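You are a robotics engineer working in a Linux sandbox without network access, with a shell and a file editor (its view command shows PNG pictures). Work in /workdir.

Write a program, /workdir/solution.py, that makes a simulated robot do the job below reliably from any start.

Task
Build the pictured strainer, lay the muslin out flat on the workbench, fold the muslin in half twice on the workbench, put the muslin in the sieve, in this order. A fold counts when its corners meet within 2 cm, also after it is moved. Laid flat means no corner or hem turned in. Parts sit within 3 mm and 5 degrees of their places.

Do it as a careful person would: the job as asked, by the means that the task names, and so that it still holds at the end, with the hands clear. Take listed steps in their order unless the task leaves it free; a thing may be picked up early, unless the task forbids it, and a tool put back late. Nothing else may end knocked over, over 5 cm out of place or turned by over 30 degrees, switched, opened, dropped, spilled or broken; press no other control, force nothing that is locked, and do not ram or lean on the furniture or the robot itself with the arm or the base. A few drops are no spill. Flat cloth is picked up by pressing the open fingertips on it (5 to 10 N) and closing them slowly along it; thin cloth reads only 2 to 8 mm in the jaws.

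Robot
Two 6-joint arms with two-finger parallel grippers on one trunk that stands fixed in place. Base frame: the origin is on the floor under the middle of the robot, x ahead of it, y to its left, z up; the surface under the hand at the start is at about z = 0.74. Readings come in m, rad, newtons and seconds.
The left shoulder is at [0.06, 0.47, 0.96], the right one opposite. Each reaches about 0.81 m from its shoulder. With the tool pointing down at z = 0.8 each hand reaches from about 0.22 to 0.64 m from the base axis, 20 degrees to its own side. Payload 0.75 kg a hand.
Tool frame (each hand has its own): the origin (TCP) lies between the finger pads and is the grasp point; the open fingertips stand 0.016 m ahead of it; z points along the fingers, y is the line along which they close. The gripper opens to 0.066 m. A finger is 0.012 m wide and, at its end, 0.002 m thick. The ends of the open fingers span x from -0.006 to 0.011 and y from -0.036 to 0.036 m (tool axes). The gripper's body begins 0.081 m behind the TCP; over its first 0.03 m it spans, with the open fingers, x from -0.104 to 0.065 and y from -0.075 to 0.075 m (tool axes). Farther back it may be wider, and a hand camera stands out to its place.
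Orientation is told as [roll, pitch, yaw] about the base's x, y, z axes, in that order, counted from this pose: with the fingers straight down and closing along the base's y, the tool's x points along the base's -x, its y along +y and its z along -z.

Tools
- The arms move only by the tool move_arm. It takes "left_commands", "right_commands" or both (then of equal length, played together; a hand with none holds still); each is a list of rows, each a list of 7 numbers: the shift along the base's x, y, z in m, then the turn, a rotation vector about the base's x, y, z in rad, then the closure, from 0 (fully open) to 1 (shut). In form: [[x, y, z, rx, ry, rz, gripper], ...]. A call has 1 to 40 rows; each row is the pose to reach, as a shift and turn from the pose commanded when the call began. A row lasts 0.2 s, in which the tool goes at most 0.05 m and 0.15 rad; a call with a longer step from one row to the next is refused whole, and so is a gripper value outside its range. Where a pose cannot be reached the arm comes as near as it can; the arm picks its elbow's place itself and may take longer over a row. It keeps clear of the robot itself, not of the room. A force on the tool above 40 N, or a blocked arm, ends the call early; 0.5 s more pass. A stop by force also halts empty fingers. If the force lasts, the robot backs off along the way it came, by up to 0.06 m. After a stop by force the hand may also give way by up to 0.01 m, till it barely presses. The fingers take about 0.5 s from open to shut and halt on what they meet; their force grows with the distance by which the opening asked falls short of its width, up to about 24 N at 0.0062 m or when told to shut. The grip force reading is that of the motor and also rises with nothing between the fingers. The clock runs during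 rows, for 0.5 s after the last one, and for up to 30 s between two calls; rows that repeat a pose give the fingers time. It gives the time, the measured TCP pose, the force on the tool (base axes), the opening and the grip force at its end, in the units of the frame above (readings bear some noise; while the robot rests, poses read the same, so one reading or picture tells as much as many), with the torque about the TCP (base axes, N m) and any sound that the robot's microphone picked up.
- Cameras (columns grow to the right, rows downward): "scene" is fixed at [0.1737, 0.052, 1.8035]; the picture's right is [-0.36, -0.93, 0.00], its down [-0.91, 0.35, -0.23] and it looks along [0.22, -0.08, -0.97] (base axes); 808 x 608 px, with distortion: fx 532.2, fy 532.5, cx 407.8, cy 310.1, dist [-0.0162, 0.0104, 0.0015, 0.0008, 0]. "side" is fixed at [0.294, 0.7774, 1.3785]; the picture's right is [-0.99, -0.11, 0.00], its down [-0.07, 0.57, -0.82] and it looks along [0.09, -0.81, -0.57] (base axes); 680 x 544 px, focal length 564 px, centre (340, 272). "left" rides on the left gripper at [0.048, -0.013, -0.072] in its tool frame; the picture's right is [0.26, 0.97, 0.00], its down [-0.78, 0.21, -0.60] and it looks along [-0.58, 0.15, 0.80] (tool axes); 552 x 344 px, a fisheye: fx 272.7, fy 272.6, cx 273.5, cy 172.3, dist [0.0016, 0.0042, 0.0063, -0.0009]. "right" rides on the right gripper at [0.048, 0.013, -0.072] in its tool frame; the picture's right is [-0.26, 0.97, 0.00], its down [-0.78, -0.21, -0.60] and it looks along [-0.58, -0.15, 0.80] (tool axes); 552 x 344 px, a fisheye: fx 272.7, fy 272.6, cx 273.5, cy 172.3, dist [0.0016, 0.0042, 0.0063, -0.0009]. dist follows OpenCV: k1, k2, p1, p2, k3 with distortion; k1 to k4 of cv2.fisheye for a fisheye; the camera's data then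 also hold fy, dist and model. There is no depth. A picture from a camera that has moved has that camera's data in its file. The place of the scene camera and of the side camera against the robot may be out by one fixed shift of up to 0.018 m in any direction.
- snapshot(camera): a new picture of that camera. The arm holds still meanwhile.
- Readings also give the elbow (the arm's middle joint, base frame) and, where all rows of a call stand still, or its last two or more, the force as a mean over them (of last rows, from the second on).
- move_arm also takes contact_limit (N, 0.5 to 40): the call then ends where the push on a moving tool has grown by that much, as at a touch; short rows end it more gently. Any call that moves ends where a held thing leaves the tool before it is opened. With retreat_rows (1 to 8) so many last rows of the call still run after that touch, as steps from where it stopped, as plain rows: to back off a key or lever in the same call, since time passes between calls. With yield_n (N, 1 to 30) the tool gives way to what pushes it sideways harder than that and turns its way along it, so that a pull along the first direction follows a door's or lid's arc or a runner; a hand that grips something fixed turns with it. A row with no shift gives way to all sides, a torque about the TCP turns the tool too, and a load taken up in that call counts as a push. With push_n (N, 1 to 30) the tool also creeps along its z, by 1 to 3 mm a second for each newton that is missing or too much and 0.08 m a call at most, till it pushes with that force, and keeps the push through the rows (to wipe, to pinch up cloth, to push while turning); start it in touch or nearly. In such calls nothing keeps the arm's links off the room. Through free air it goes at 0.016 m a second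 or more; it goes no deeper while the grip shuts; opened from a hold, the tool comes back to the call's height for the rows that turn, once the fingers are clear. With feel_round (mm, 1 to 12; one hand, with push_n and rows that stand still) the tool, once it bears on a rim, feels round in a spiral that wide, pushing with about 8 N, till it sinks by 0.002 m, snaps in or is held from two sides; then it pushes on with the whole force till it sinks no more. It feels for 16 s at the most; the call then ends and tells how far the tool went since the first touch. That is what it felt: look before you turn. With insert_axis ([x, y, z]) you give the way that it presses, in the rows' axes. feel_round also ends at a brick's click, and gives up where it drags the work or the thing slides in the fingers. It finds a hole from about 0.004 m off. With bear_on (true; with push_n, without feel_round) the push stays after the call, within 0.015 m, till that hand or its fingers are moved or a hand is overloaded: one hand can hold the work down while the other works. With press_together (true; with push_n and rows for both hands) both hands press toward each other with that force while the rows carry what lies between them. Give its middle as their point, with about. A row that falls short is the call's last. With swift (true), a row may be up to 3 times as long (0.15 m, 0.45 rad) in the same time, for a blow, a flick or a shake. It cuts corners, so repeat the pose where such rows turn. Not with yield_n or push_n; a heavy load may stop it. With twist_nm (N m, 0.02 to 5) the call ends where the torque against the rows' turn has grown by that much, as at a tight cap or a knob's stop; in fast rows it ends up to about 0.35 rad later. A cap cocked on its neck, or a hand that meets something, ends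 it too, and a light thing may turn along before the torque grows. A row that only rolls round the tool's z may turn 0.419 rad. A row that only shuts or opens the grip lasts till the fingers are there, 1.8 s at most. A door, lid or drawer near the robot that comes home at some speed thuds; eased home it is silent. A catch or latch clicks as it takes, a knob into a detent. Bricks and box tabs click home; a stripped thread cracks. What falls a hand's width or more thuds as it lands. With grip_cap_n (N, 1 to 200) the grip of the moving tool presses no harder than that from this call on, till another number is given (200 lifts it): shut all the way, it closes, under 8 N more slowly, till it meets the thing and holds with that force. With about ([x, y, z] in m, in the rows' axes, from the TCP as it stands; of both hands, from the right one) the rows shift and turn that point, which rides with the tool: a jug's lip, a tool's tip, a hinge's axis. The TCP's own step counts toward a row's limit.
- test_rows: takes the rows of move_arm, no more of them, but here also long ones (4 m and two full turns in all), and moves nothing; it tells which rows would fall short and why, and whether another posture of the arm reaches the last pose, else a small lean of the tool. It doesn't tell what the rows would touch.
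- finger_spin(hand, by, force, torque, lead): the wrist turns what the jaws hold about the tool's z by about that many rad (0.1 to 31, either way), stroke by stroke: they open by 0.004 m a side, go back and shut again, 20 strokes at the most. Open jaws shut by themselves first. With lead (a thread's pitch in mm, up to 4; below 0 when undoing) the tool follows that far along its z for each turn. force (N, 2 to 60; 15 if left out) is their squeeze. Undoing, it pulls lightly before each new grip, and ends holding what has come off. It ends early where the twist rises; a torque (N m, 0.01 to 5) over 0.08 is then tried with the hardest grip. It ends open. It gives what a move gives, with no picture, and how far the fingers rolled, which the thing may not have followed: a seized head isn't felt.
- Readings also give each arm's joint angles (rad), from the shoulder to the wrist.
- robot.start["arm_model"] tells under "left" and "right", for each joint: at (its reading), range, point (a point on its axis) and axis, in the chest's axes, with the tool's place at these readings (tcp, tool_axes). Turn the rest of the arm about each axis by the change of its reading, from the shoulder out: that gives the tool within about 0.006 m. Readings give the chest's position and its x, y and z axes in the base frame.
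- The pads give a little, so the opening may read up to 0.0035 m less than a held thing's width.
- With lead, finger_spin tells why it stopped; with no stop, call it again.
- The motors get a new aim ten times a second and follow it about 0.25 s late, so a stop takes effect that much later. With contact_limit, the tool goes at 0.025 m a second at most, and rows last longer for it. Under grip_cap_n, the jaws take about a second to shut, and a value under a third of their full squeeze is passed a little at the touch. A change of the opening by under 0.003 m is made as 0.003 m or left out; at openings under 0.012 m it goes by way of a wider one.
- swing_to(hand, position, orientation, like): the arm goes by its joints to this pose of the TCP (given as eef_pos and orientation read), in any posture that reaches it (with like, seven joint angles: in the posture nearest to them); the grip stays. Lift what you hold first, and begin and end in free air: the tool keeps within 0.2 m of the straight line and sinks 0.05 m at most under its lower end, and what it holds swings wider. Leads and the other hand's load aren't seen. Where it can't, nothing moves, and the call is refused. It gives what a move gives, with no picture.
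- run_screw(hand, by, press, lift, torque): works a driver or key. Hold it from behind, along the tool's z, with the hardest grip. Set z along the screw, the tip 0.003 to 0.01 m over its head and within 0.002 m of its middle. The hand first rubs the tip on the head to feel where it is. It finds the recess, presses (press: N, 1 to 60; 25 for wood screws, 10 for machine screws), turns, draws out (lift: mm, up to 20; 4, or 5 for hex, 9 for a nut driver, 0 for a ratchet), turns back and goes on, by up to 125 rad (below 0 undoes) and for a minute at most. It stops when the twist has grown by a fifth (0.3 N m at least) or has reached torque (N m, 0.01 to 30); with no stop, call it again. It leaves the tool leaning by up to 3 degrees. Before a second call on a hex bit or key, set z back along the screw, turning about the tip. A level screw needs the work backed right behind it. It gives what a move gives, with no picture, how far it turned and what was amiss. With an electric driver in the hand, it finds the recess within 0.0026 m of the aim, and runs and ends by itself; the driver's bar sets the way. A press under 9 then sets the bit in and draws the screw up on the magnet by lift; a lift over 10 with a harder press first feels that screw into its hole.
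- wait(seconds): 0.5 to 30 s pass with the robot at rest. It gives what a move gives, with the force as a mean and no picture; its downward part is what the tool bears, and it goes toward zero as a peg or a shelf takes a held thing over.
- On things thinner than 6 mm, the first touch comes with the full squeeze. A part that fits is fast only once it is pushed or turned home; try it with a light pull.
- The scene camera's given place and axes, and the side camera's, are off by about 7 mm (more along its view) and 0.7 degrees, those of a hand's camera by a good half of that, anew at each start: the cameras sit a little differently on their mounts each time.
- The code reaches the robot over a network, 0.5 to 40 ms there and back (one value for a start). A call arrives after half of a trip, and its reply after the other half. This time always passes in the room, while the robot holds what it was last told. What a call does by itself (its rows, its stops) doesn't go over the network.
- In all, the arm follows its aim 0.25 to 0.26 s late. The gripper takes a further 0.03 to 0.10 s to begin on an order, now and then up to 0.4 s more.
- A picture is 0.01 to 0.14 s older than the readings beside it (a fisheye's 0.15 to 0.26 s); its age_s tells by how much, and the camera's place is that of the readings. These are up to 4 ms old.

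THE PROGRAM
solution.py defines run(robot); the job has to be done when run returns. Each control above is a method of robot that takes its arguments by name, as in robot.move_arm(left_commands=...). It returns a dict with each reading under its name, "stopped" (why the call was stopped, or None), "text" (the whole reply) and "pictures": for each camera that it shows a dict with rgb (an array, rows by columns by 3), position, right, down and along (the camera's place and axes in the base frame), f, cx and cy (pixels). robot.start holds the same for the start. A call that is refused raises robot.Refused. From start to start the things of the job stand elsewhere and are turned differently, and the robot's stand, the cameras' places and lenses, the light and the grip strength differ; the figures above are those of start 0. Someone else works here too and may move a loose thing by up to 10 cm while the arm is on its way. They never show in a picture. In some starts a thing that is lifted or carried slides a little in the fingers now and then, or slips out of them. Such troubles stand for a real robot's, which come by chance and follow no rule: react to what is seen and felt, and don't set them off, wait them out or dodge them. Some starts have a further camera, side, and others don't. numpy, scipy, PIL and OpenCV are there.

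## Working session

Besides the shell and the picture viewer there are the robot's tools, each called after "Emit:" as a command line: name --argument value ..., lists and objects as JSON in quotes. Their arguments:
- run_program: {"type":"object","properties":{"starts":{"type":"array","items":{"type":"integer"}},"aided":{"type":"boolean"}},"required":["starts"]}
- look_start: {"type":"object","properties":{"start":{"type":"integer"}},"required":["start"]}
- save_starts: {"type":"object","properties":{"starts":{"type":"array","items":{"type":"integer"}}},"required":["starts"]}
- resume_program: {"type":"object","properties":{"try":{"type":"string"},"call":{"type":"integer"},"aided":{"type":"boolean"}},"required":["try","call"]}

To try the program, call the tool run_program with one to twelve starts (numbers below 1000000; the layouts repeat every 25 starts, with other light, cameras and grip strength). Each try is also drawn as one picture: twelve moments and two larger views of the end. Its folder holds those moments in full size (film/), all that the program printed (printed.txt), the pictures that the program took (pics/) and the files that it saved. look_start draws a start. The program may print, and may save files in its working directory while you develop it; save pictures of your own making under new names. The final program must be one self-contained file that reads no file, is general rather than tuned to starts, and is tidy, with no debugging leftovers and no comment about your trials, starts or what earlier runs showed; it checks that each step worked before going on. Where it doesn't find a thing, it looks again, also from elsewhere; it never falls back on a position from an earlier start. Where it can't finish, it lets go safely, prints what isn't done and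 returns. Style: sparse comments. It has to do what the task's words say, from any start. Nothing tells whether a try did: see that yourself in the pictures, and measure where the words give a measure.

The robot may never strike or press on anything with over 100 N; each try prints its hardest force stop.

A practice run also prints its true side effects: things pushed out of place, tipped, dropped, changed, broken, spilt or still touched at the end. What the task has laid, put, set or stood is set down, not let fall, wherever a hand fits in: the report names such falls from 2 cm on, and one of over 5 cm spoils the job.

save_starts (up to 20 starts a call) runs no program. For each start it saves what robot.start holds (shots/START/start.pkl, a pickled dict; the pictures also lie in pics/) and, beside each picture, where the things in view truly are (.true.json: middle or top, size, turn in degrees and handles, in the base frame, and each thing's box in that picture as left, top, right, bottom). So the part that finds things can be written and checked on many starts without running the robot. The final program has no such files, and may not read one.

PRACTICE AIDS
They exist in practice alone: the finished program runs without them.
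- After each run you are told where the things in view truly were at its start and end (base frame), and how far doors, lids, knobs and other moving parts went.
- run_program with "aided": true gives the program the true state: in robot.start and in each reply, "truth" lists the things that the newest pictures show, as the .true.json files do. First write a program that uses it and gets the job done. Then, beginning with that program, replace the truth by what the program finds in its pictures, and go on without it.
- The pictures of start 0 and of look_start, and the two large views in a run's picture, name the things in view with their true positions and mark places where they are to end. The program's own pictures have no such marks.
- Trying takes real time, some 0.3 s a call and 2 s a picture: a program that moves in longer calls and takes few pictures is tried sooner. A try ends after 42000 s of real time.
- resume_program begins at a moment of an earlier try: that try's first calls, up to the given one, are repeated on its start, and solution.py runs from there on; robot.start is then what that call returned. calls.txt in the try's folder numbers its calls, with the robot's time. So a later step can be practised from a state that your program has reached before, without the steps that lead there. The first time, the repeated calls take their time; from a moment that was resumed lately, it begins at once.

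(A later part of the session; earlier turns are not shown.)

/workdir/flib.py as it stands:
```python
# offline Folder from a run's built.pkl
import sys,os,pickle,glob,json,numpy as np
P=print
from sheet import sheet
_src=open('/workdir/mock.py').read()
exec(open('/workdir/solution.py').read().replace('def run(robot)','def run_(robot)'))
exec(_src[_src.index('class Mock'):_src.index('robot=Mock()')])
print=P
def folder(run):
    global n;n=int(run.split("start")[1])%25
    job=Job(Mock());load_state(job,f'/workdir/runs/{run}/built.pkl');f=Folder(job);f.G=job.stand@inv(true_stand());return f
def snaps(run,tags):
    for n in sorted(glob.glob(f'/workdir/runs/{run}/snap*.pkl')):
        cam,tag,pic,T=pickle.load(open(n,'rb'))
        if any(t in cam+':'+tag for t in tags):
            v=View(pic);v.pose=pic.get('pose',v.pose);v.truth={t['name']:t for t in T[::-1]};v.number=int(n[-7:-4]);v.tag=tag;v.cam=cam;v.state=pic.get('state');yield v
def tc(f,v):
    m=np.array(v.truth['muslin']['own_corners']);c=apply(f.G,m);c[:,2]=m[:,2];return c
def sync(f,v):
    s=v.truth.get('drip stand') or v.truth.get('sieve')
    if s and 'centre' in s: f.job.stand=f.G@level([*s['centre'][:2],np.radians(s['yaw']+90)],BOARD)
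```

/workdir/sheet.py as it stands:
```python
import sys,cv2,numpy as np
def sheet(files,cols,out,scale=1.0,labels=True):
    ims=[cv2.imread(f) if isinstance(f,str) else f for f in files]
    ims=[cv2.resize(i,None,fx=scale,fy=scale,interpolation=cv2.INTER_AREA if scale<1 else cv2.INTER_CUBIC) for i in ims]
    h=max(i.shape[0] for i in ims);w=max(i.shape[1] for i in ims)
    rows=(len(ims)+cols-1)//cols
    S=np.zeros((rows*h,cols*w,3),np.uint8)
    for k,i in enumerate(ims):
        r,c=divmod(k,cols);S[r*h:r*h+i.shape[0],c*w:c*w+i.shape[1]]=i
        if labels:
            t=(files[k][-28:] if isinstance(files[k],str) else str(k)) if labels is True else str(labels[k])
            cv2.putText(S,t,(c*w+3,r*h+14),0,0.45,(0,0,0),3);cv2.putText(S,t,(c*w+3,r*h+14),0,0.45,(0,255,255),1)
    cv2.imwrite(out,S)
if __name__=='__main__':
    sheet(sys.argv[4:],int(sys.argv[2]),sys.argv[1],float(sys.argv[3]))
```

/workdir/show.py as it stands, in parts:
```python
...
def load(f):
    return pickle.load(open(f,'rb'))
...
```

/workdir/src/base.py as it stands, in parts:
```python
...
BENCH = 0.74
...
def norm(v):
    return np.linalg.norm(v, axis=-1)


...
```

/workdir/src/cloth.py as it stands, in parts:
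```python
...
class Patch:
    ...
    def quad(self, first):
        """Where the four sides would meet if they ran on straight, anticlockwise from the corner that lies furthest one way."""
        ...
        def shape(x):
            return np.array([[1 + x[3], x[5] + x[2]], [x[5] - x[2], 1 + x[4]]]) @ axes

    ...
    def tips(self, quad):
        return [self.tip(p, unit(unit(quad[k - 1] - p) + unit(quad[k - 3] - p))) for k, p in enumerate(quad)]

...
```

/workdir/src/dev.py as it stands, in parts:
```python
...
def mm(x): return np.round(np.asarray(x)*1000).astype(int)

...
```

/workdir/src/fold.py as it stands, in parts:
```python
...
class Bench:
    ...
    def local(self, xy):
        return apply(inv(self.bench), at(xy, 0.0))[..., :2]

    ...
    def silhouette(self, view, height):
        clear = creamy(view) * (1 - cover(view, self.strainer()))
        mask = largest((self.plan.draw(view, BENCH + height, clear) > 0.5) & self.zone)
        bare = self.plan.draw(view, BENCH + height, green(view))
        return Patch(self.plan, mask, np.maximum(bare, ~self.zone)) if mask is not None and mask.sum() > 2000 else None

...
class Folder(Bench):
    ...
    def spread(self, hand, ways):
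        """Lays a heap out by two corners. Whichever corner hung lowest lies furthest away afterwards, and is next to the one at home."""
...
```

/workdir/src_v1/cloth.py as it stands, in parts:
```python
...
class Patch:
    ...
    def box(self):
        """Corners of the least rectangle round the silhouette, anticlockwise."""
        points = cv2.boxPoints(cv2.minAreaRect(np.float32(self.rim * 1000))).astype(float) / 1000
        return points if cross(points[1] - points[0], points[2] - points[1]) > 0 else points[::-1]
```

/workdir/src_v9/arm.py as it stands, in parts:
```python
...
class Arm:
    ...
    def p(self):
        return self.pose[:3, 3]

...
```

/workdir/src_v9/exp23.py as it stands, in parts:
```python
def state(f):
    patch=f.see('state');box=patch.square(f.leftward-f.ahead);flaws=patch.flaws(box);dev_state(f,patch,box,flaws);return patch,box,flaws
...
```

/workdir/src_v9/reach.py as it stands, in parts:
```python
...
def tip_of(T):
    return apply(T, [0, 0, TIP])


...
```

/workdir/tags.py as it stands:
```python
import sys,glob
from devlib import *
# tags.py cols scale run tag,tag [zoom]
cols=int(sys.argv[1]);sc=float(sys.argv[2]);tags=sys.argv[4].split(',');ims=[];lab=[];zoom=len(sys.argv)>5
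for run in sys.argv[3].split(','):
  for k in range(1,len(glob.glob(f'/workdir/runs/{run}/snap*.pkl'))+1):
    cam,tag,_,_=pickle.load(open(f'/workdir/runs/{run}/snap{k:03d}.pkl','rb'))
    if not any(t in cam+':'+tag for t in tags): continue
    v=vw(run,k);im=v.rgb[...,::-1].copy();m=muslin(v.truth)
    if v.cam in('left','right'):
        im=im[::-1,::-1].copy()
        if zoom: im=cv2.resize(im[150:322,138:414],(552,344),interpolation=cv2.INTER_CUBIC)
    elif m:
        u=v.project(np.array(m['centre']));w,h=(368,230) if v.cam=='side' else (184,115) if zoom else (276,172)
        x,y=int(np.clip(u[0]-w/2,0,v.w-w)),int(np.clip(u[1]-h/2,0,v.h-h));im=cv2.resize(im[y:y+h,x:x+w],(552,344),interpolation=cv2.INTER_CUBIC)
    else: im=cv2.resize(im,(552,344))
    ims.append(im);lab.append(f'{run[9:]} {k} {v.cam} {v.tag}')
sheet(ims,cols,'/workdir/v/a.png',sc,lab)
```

View /workdir/v/a.png

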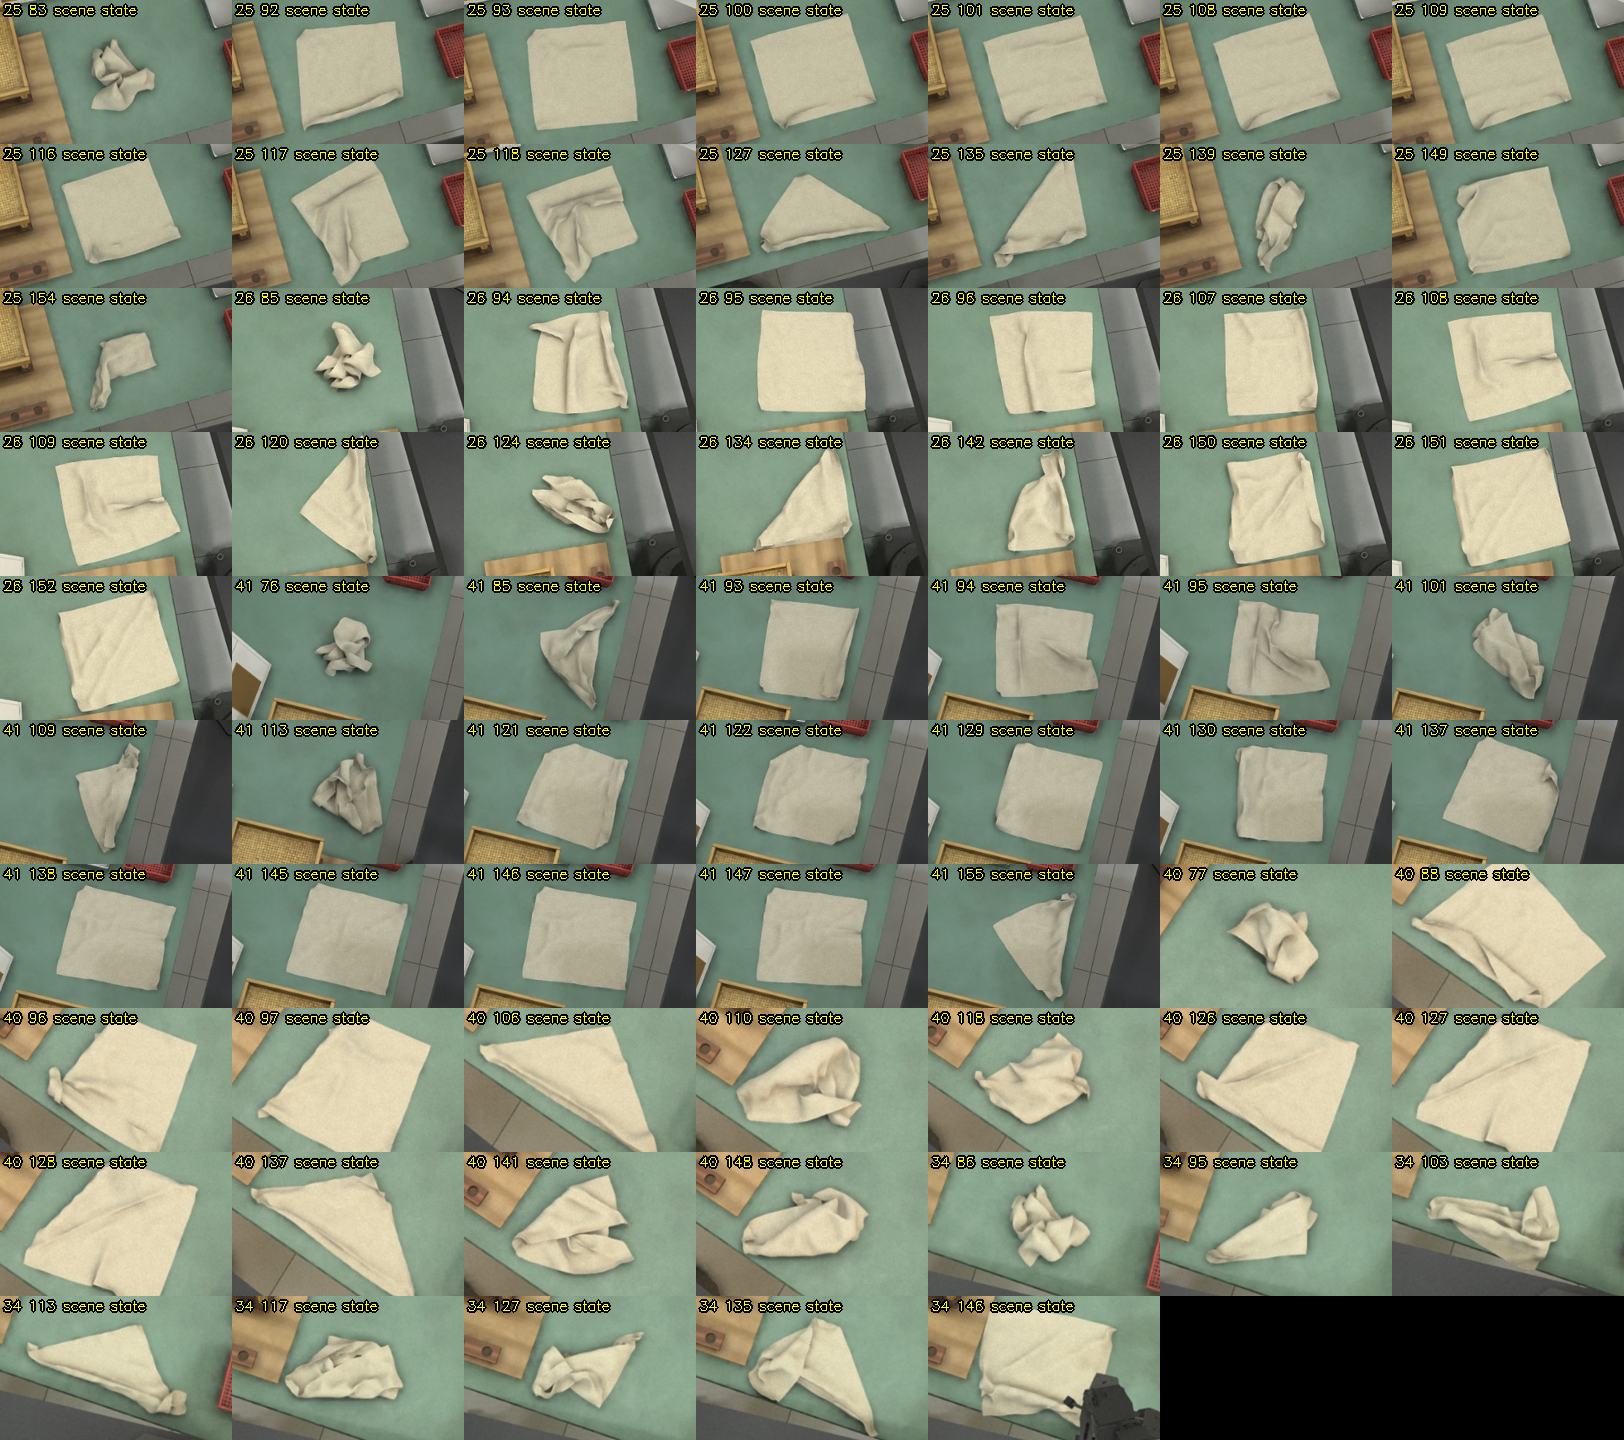

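```bash
cd /workdir && cp -r src src_v10
cat > t52.py <<'EOF'
from flib import *
for s in (27,30,35,38,43,46,47):
    run=f'058_start{s}';f=folder(run);V=[v for v in snaps(run,['state','pinched','half','held','raw1','iron1']) if 'muslin' in v.truth]
    k=[i for i,v in enumerate(V) if v.tag=='half'][0];j=max(i for i in range(k) if V[i].tag=='state')
    c=f.local(tc(f,V[j])[:,:2]);near=np.argsort(c[:,0])[:2];a,b=near[np.argsort(-c[near,1])];d=(b-a)%4;idx=[a,b,(b+d)%4,(a-d)%4];last=None
    P('==',s)
    for v in V[j:]:
        if v.tag==last: continue
        last=v.tag;c=tc(f,v)[idx];tips=[tip_of(v.state[n]['pose']) for n in('left','right')];B=f.bench[:3,:3]
        P(' ',v.tag,'top',mm(norm(c[0]-c[1])),'low',mm(norm(c[2]-c[3])),*(['hands',mm(norm(tips[0]-tips[1])),mm((c[0]-tips[0])@B),mm((c[1]-tips[1])@B)] if v.tag in('pinched','half','held') else ['sides',mm(norm(c[0]-c[3])),mm(norm(c[1]-c[2]))]),end=';')
        if v.tag=='iron1': break
    P()
EOF
python3 t52.py | sed -E 's/ +/ /g; s/\[ /[/g'; python3 -c "
import cv2;im=cv2.imread('/workdir/runs/058_start25/film.png');print(im.shape);h=im.shape[0];cv2.imwrite('/workdir/v/a.png',cv2.resize(im[int(h*.55):],None,fx=.8,fy=.8,interpolation=cv2.INTER_AREA))"
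```

```text
== 27
 state top 263 low 271 sides 264 272; pinched top 255 low 271 hands 243 [-11 11 -11] [9 -3 2]; half top 255 low 268 hands 246 [5 9 -2] [9 -1 2]; held top 259 low 270 hands 249 [5 7 -1] [9 -3 2]; raw1 top 258 low 270 sides 24 21; iron1 top 250 low 260 sides 19 24;
== 30
 state top 265 low 270 sides 262 266; pinched top 257 low 272 hands 251 [6 4 14] [6 -2 0]; half top 254 low 270 hands 246 [3 7 14] [5 0 1]; held top 257 low 273 hands 253 [4 4 14] [6 -1 0]; raw1 top 262 low 273 sides 10 15; iron1 top 257 low 268 sides 8 16;
== 35
 state top 248 low 272 sides 271 269; pinched top 241 low 273 hands 237 [-2 7 0] [-3 3 -6]; half top 245 low 273 hands 244 [-3 5 0] [-3 4 -6]; held top 249 low 275 hands 245 [-3 6 1] [-2 3 -6]; raw1 top 253 low 274 sides 5 22; iron1 top 248 low 267 sides 5 22;
== 38
 state top 257 low 273 sides 267 273; pinched top 260 low 274 hands 238 [3 14 -1] [3 -8 1]; half top 264 low 271 hands 244 [0 14 -3] [3 -7 -1]; held top 268 low 272 hands 247 [2 13 0] [4 -8 0]; raw1 top 265 low 271 sides 10 17; iron1 top 261 low 263 sides 9 15;
== 43
 state top 248 low 274 sides 268 266; pinched top 239 low 275 hands 231 [2 16 4] [-3 9 23]; half top 248 low 272 hands 237 [-1 18 -6] [-1 7 23]; held top 246 low 273 hands 235 [2 18 -1] [-2 8 23]; raw1 top 254 low 273 sides 11 21; iron1 top 255 low 267 sides 7 16;
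== 46
 state top 252 low 271 sides 263 264; pinched top 249 low 270 hands 239 [3 11 10] [-9 1 -6]; half top 249 low 270 hands 235 [-1 13 10] [5 1 -2]; held top 252 low 269 hands 241 [2 11 10] [4 0 -1]; raw1 top 250 low 272 sides 10 33; iron1 top 246 low 268 sides 9 32;
== 47
 state top 242 low 267 sides 254 264; pinched top 239 low 267 hands 230 [0 -4 3] [-11 -13 2]; half top 248 low 271 hands 239 [1 -3 4] [-9 -12 6]; held top 254 low 272 hands 249 [0 -5 4] [-12 -11 0]; raw1 top 239 low 271 sides 25 21; iron1 top 239 low 264 sides 25 16;
(1000, 1280, 3)
```

View /workdir/v/a.png

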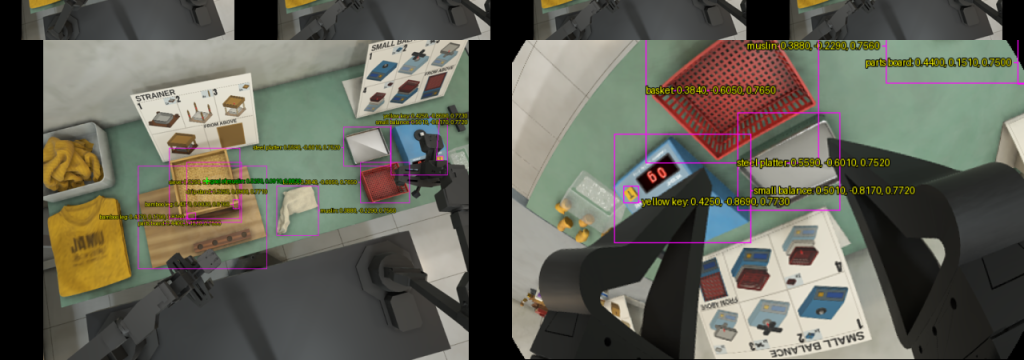

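```bash
cd /workdir && ls runs/058_start25/film/; python3 -c "
import cv2,glob;n=sorted(glob.glob('/workdir/runs/058_start25/film/*'));im=cv2.imread('/workdir/runs/058_start25/film.png');cv2.imwrite('/workdir/v/a.png',cv2.resize(im[700:900,120:440],None,fx=3.2,fy=3.2,interpolation=cv2.INTER_CUBIC))"; python3 -c "
import json;d=json.load(open('/workdir/shots/0/pics/000_scene.true.json'));print({k:v for k,v in d.items() if k!='things'});print([t for t in d['things'] if t['name'] in('muslin',)])"
```

```text
00_0s.png
01_69s.png
02_120s.png
03_208s.png
04_243s.png
05_325s.png
06_372s.png
07_456s.png
08_492s.png
09_568s.png
10_605s.png
11_642s.png
{'time_s': 0.0}
[{'name': 'muslin', 'centre': [0.435, -0.242, 0.758], 'corners': [[0.38, -0.327, 0.75], [0.414, -0.341, 0.741], [0.518, -0.207, 0.741], [0.368, -0.155, 0.742]], 'top_z': 0.791, 'own_corners': [[0.53, -0.269, 0.742], [0.497, -0.192, 0.741], [0.368, -0.155, 0.742], [0.414, -0.341, 0.741]], 'lies_open': 0.26, 'box': [462, 222, 544, 311]}]
```

View /workdir/v/a.png

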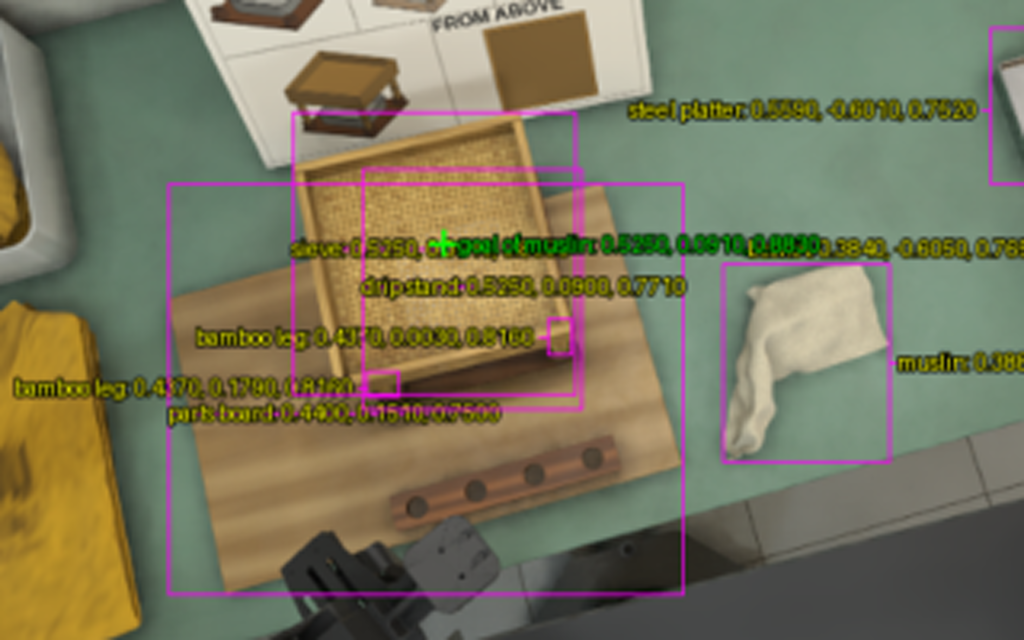

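```bash
cd /workdir
cat > t53.py <<'EOF'
from flib import *
for s in (27,30,35,38,43,47):
    run=f'058_start{s}';f=folder(run);V=[v for v in snaps(run,['fold2','scene:jut','scene:folded']) if 'muslin' in v.truth]
    k=[i for i,v in enumerate(V) if v.tag=='fold2'][0];i=np.argmin(tc(f,V[k])[:,2]+.2*f.local(tc(f,V[k])[:,:2])[:,0]);P('==',s,end=' ')
    v=V[k+1];sync(f,v);p=f.silhouette(v,.005);box=p.quad(f.leftward-f.ahead);P('box0-tip',mm(f.local(box[0])-f.local(tc(f,v)[i,:2])),end=' ')
    for v in V[k+2:]:
        c=tc(f,v)[i];P(mm([*(f.local(c[:2])-[f.BRINK,f.local(f.home)[1]]),c[2]-BENCH]),end=' ')
    P();os.system(f"sed -n '/^FOLD2/,$p' runs/{run}/log.txt | grep 'slide' | cut -c10-24 | tr '\\n' ';'; echo")
EOF
python3 -u t53.py | sed -E 's/ +/ /g; s/\[ /[/g'; python3 tags.py 4 .7 058_start30,058_start35,058_start43 left:brink,left:low; grep -n "" runs/058_start43/calls.txt | sed -n '335,345p' | cut -c1-100
```

```text
== 27 box0-tip [-17 20] [-6 -26 2] [-13 -24 1] [10 -22 2] [-13 -26 1] 
 [-23 -3] 10 m; [-6 1] 0 miss; [21 0] 0 miss; [-23 -1] 0 mi;
== 30 box0-tip [-11 9] [-9 -14 -4] [7 -12 1] [-12 -16 -8] [-2 -15 0] 
 [-64 12] 15 m; [17 1] 1 miss; [-21 -1] -1 m; [15 3] 0 miss;
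== 35 box0-tip [-4 4] [-21 -13 -3] 
 [-67 3] 10 m;
== 38 box0-tip [-9 19] [-14 -24 -5] [-17 -23 -22] 
 [-66 -3] 10 m; [-13 1] -1 m;
== 43 box0-tip [-2 2] [-23 -11 -5] [-28 -11 -23] 
 [-66 6] 13 m; [-10 4] 0 mi;
== 47 box0-tip [-7 8] [-11 -16 -8] [-15 -16 -8] [-18 -19 -26] [-16 -18 -9] 
 [-47 5] 11 m; [-5 2] 0 miss; [-12 1] 0 mi; [17 4] -1 mis;
335:335 433.9 s move_arm
336:336 433.9 s snapshot
337:337 438.3 s move_arm
338:338 441.1 s move_arm
339:339 442.4 s move_arm
340:340 443.9 s move_arm
341:341 444.9 s move_arm
342:342 446.3 s move_arm
343:343 449.1 s move_arm
344:344 449.1 s snapshot
345:345 453.7 s move_arm
```

View /workdir/v/a.png

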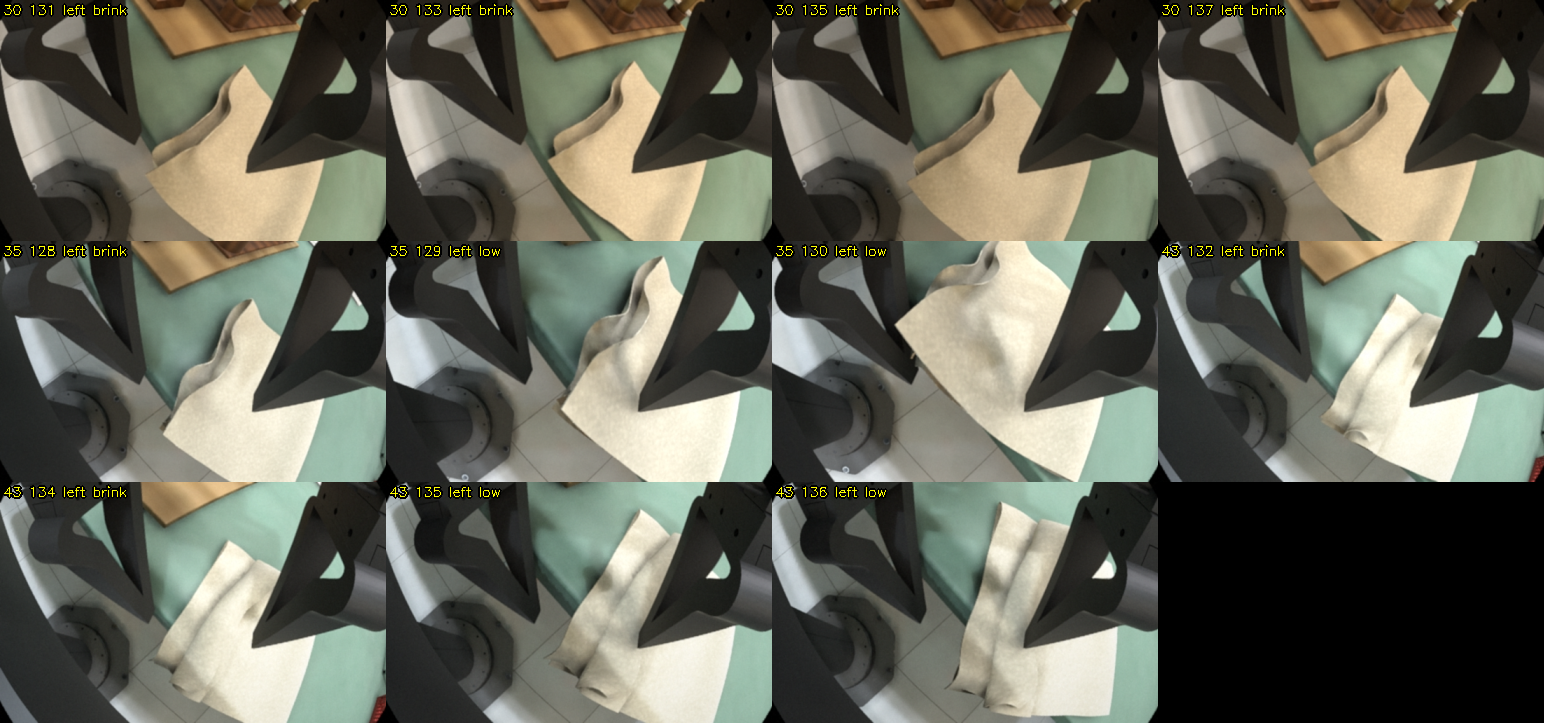

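```bash
cd /workdir; ls; wc -l src/*.py; cat mk.sh
```

```text
__pycache__
big.pkl
bl.sh
cl.sh
corners.npy
crops.py
devlib.py
e1.py
e2.py
e3.py
ed.py
fake.py
flib.py
hands.py
heaps.pkl
last.sh
lg.sh
m3.sh
mk.sh
mock.py
mock2.py
mock3.py
mock3_all.py
mock3_one.py
mock3_stages.py
mock3_stages_old.py
pics
raw.py
rl.sh
runs
sheet.py
shots
show.py
smoke.py
smokeb.py
solution.py
src
src_v1
src_v10
src_v2
src_v3
src_v4
src_v5
src_v6
src_v7
src_v8
src_v9
start0
states
t1.py
t10.py
t11.py
t12.py
t13.py
t14.py
t15.py
t16.py
t17.py
t18.py
t2.py
t20.py
t21.py
t22.py
t23.py
t24.py
t25.py
t26.py
t27.py
t28.py
t29.py
t3.py
t30.py
t31.py
t32.py
t33.py
t34.py
t35.py
t36.py
t37.py
t38.py
t39.py
t4.py
t40.py
t41.py
t42.py
t43.py
t44.py
t45.py
t46.py
t47.py
t48.py
t49.py
t5.py
t50.py
t51.py
t52.py
t53.py
t6.py
t7.py
t8.py
t9.py
tags.py
tr.py
v
w.pkl
   306 src/arm.py
    62 src/arm0.py
   161 src/base.py
   406 src/build.py
   124 src/calib.py
   154 src/cloth.py
   146 src/dev.py
   177 src/edges.py
    34 src/exp1.py
    33 src/exp10.py
    16 src/exp11.py
    67 src/exp12.py
    31 src/exp13.py
    25 src/exp14.py
    68 src/exp15.py
    85 src/exp16.py
     5 src/exp17.py
    26 src/exp18.py
    27 src/exp19.py
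    24 src/exp2.py
    16 src/exp20.py
    14 src/exp21.py
    30 src/exp22.py
    13 src/exp23.py
    27 src/exp24.py
    34 src/exp25.py
    10 src/exp26.py
    31 src/exp27.py
    26 src/exp28.py
    18 src/exp3.py
    16 src/exp4.py
    13 src/exp5.py
    20 src/exp6.py
     9 src/exp7.py
    67 src/exp8.py
    37 src/exp9.py
   546 src/fold.py
   464 src/fold_gather.py
   192 src/fold_old.py
   521 src/fold_roll.py
    54 src/job.py
   192 src/parts.py
   172 src/reach.py
  4499 total
#!/bin/bash
cd /workdir; cat src/base.py src/edges.py src/arm.py src/reach.py src/parts.py src/calib.py $(ls src/cloth.py 2>/dev/null) src/job.py $(ls src/build.py src/fold.py 2>/dev/null) "$@" > solution.py; python3 -m py_compile solution.py
```

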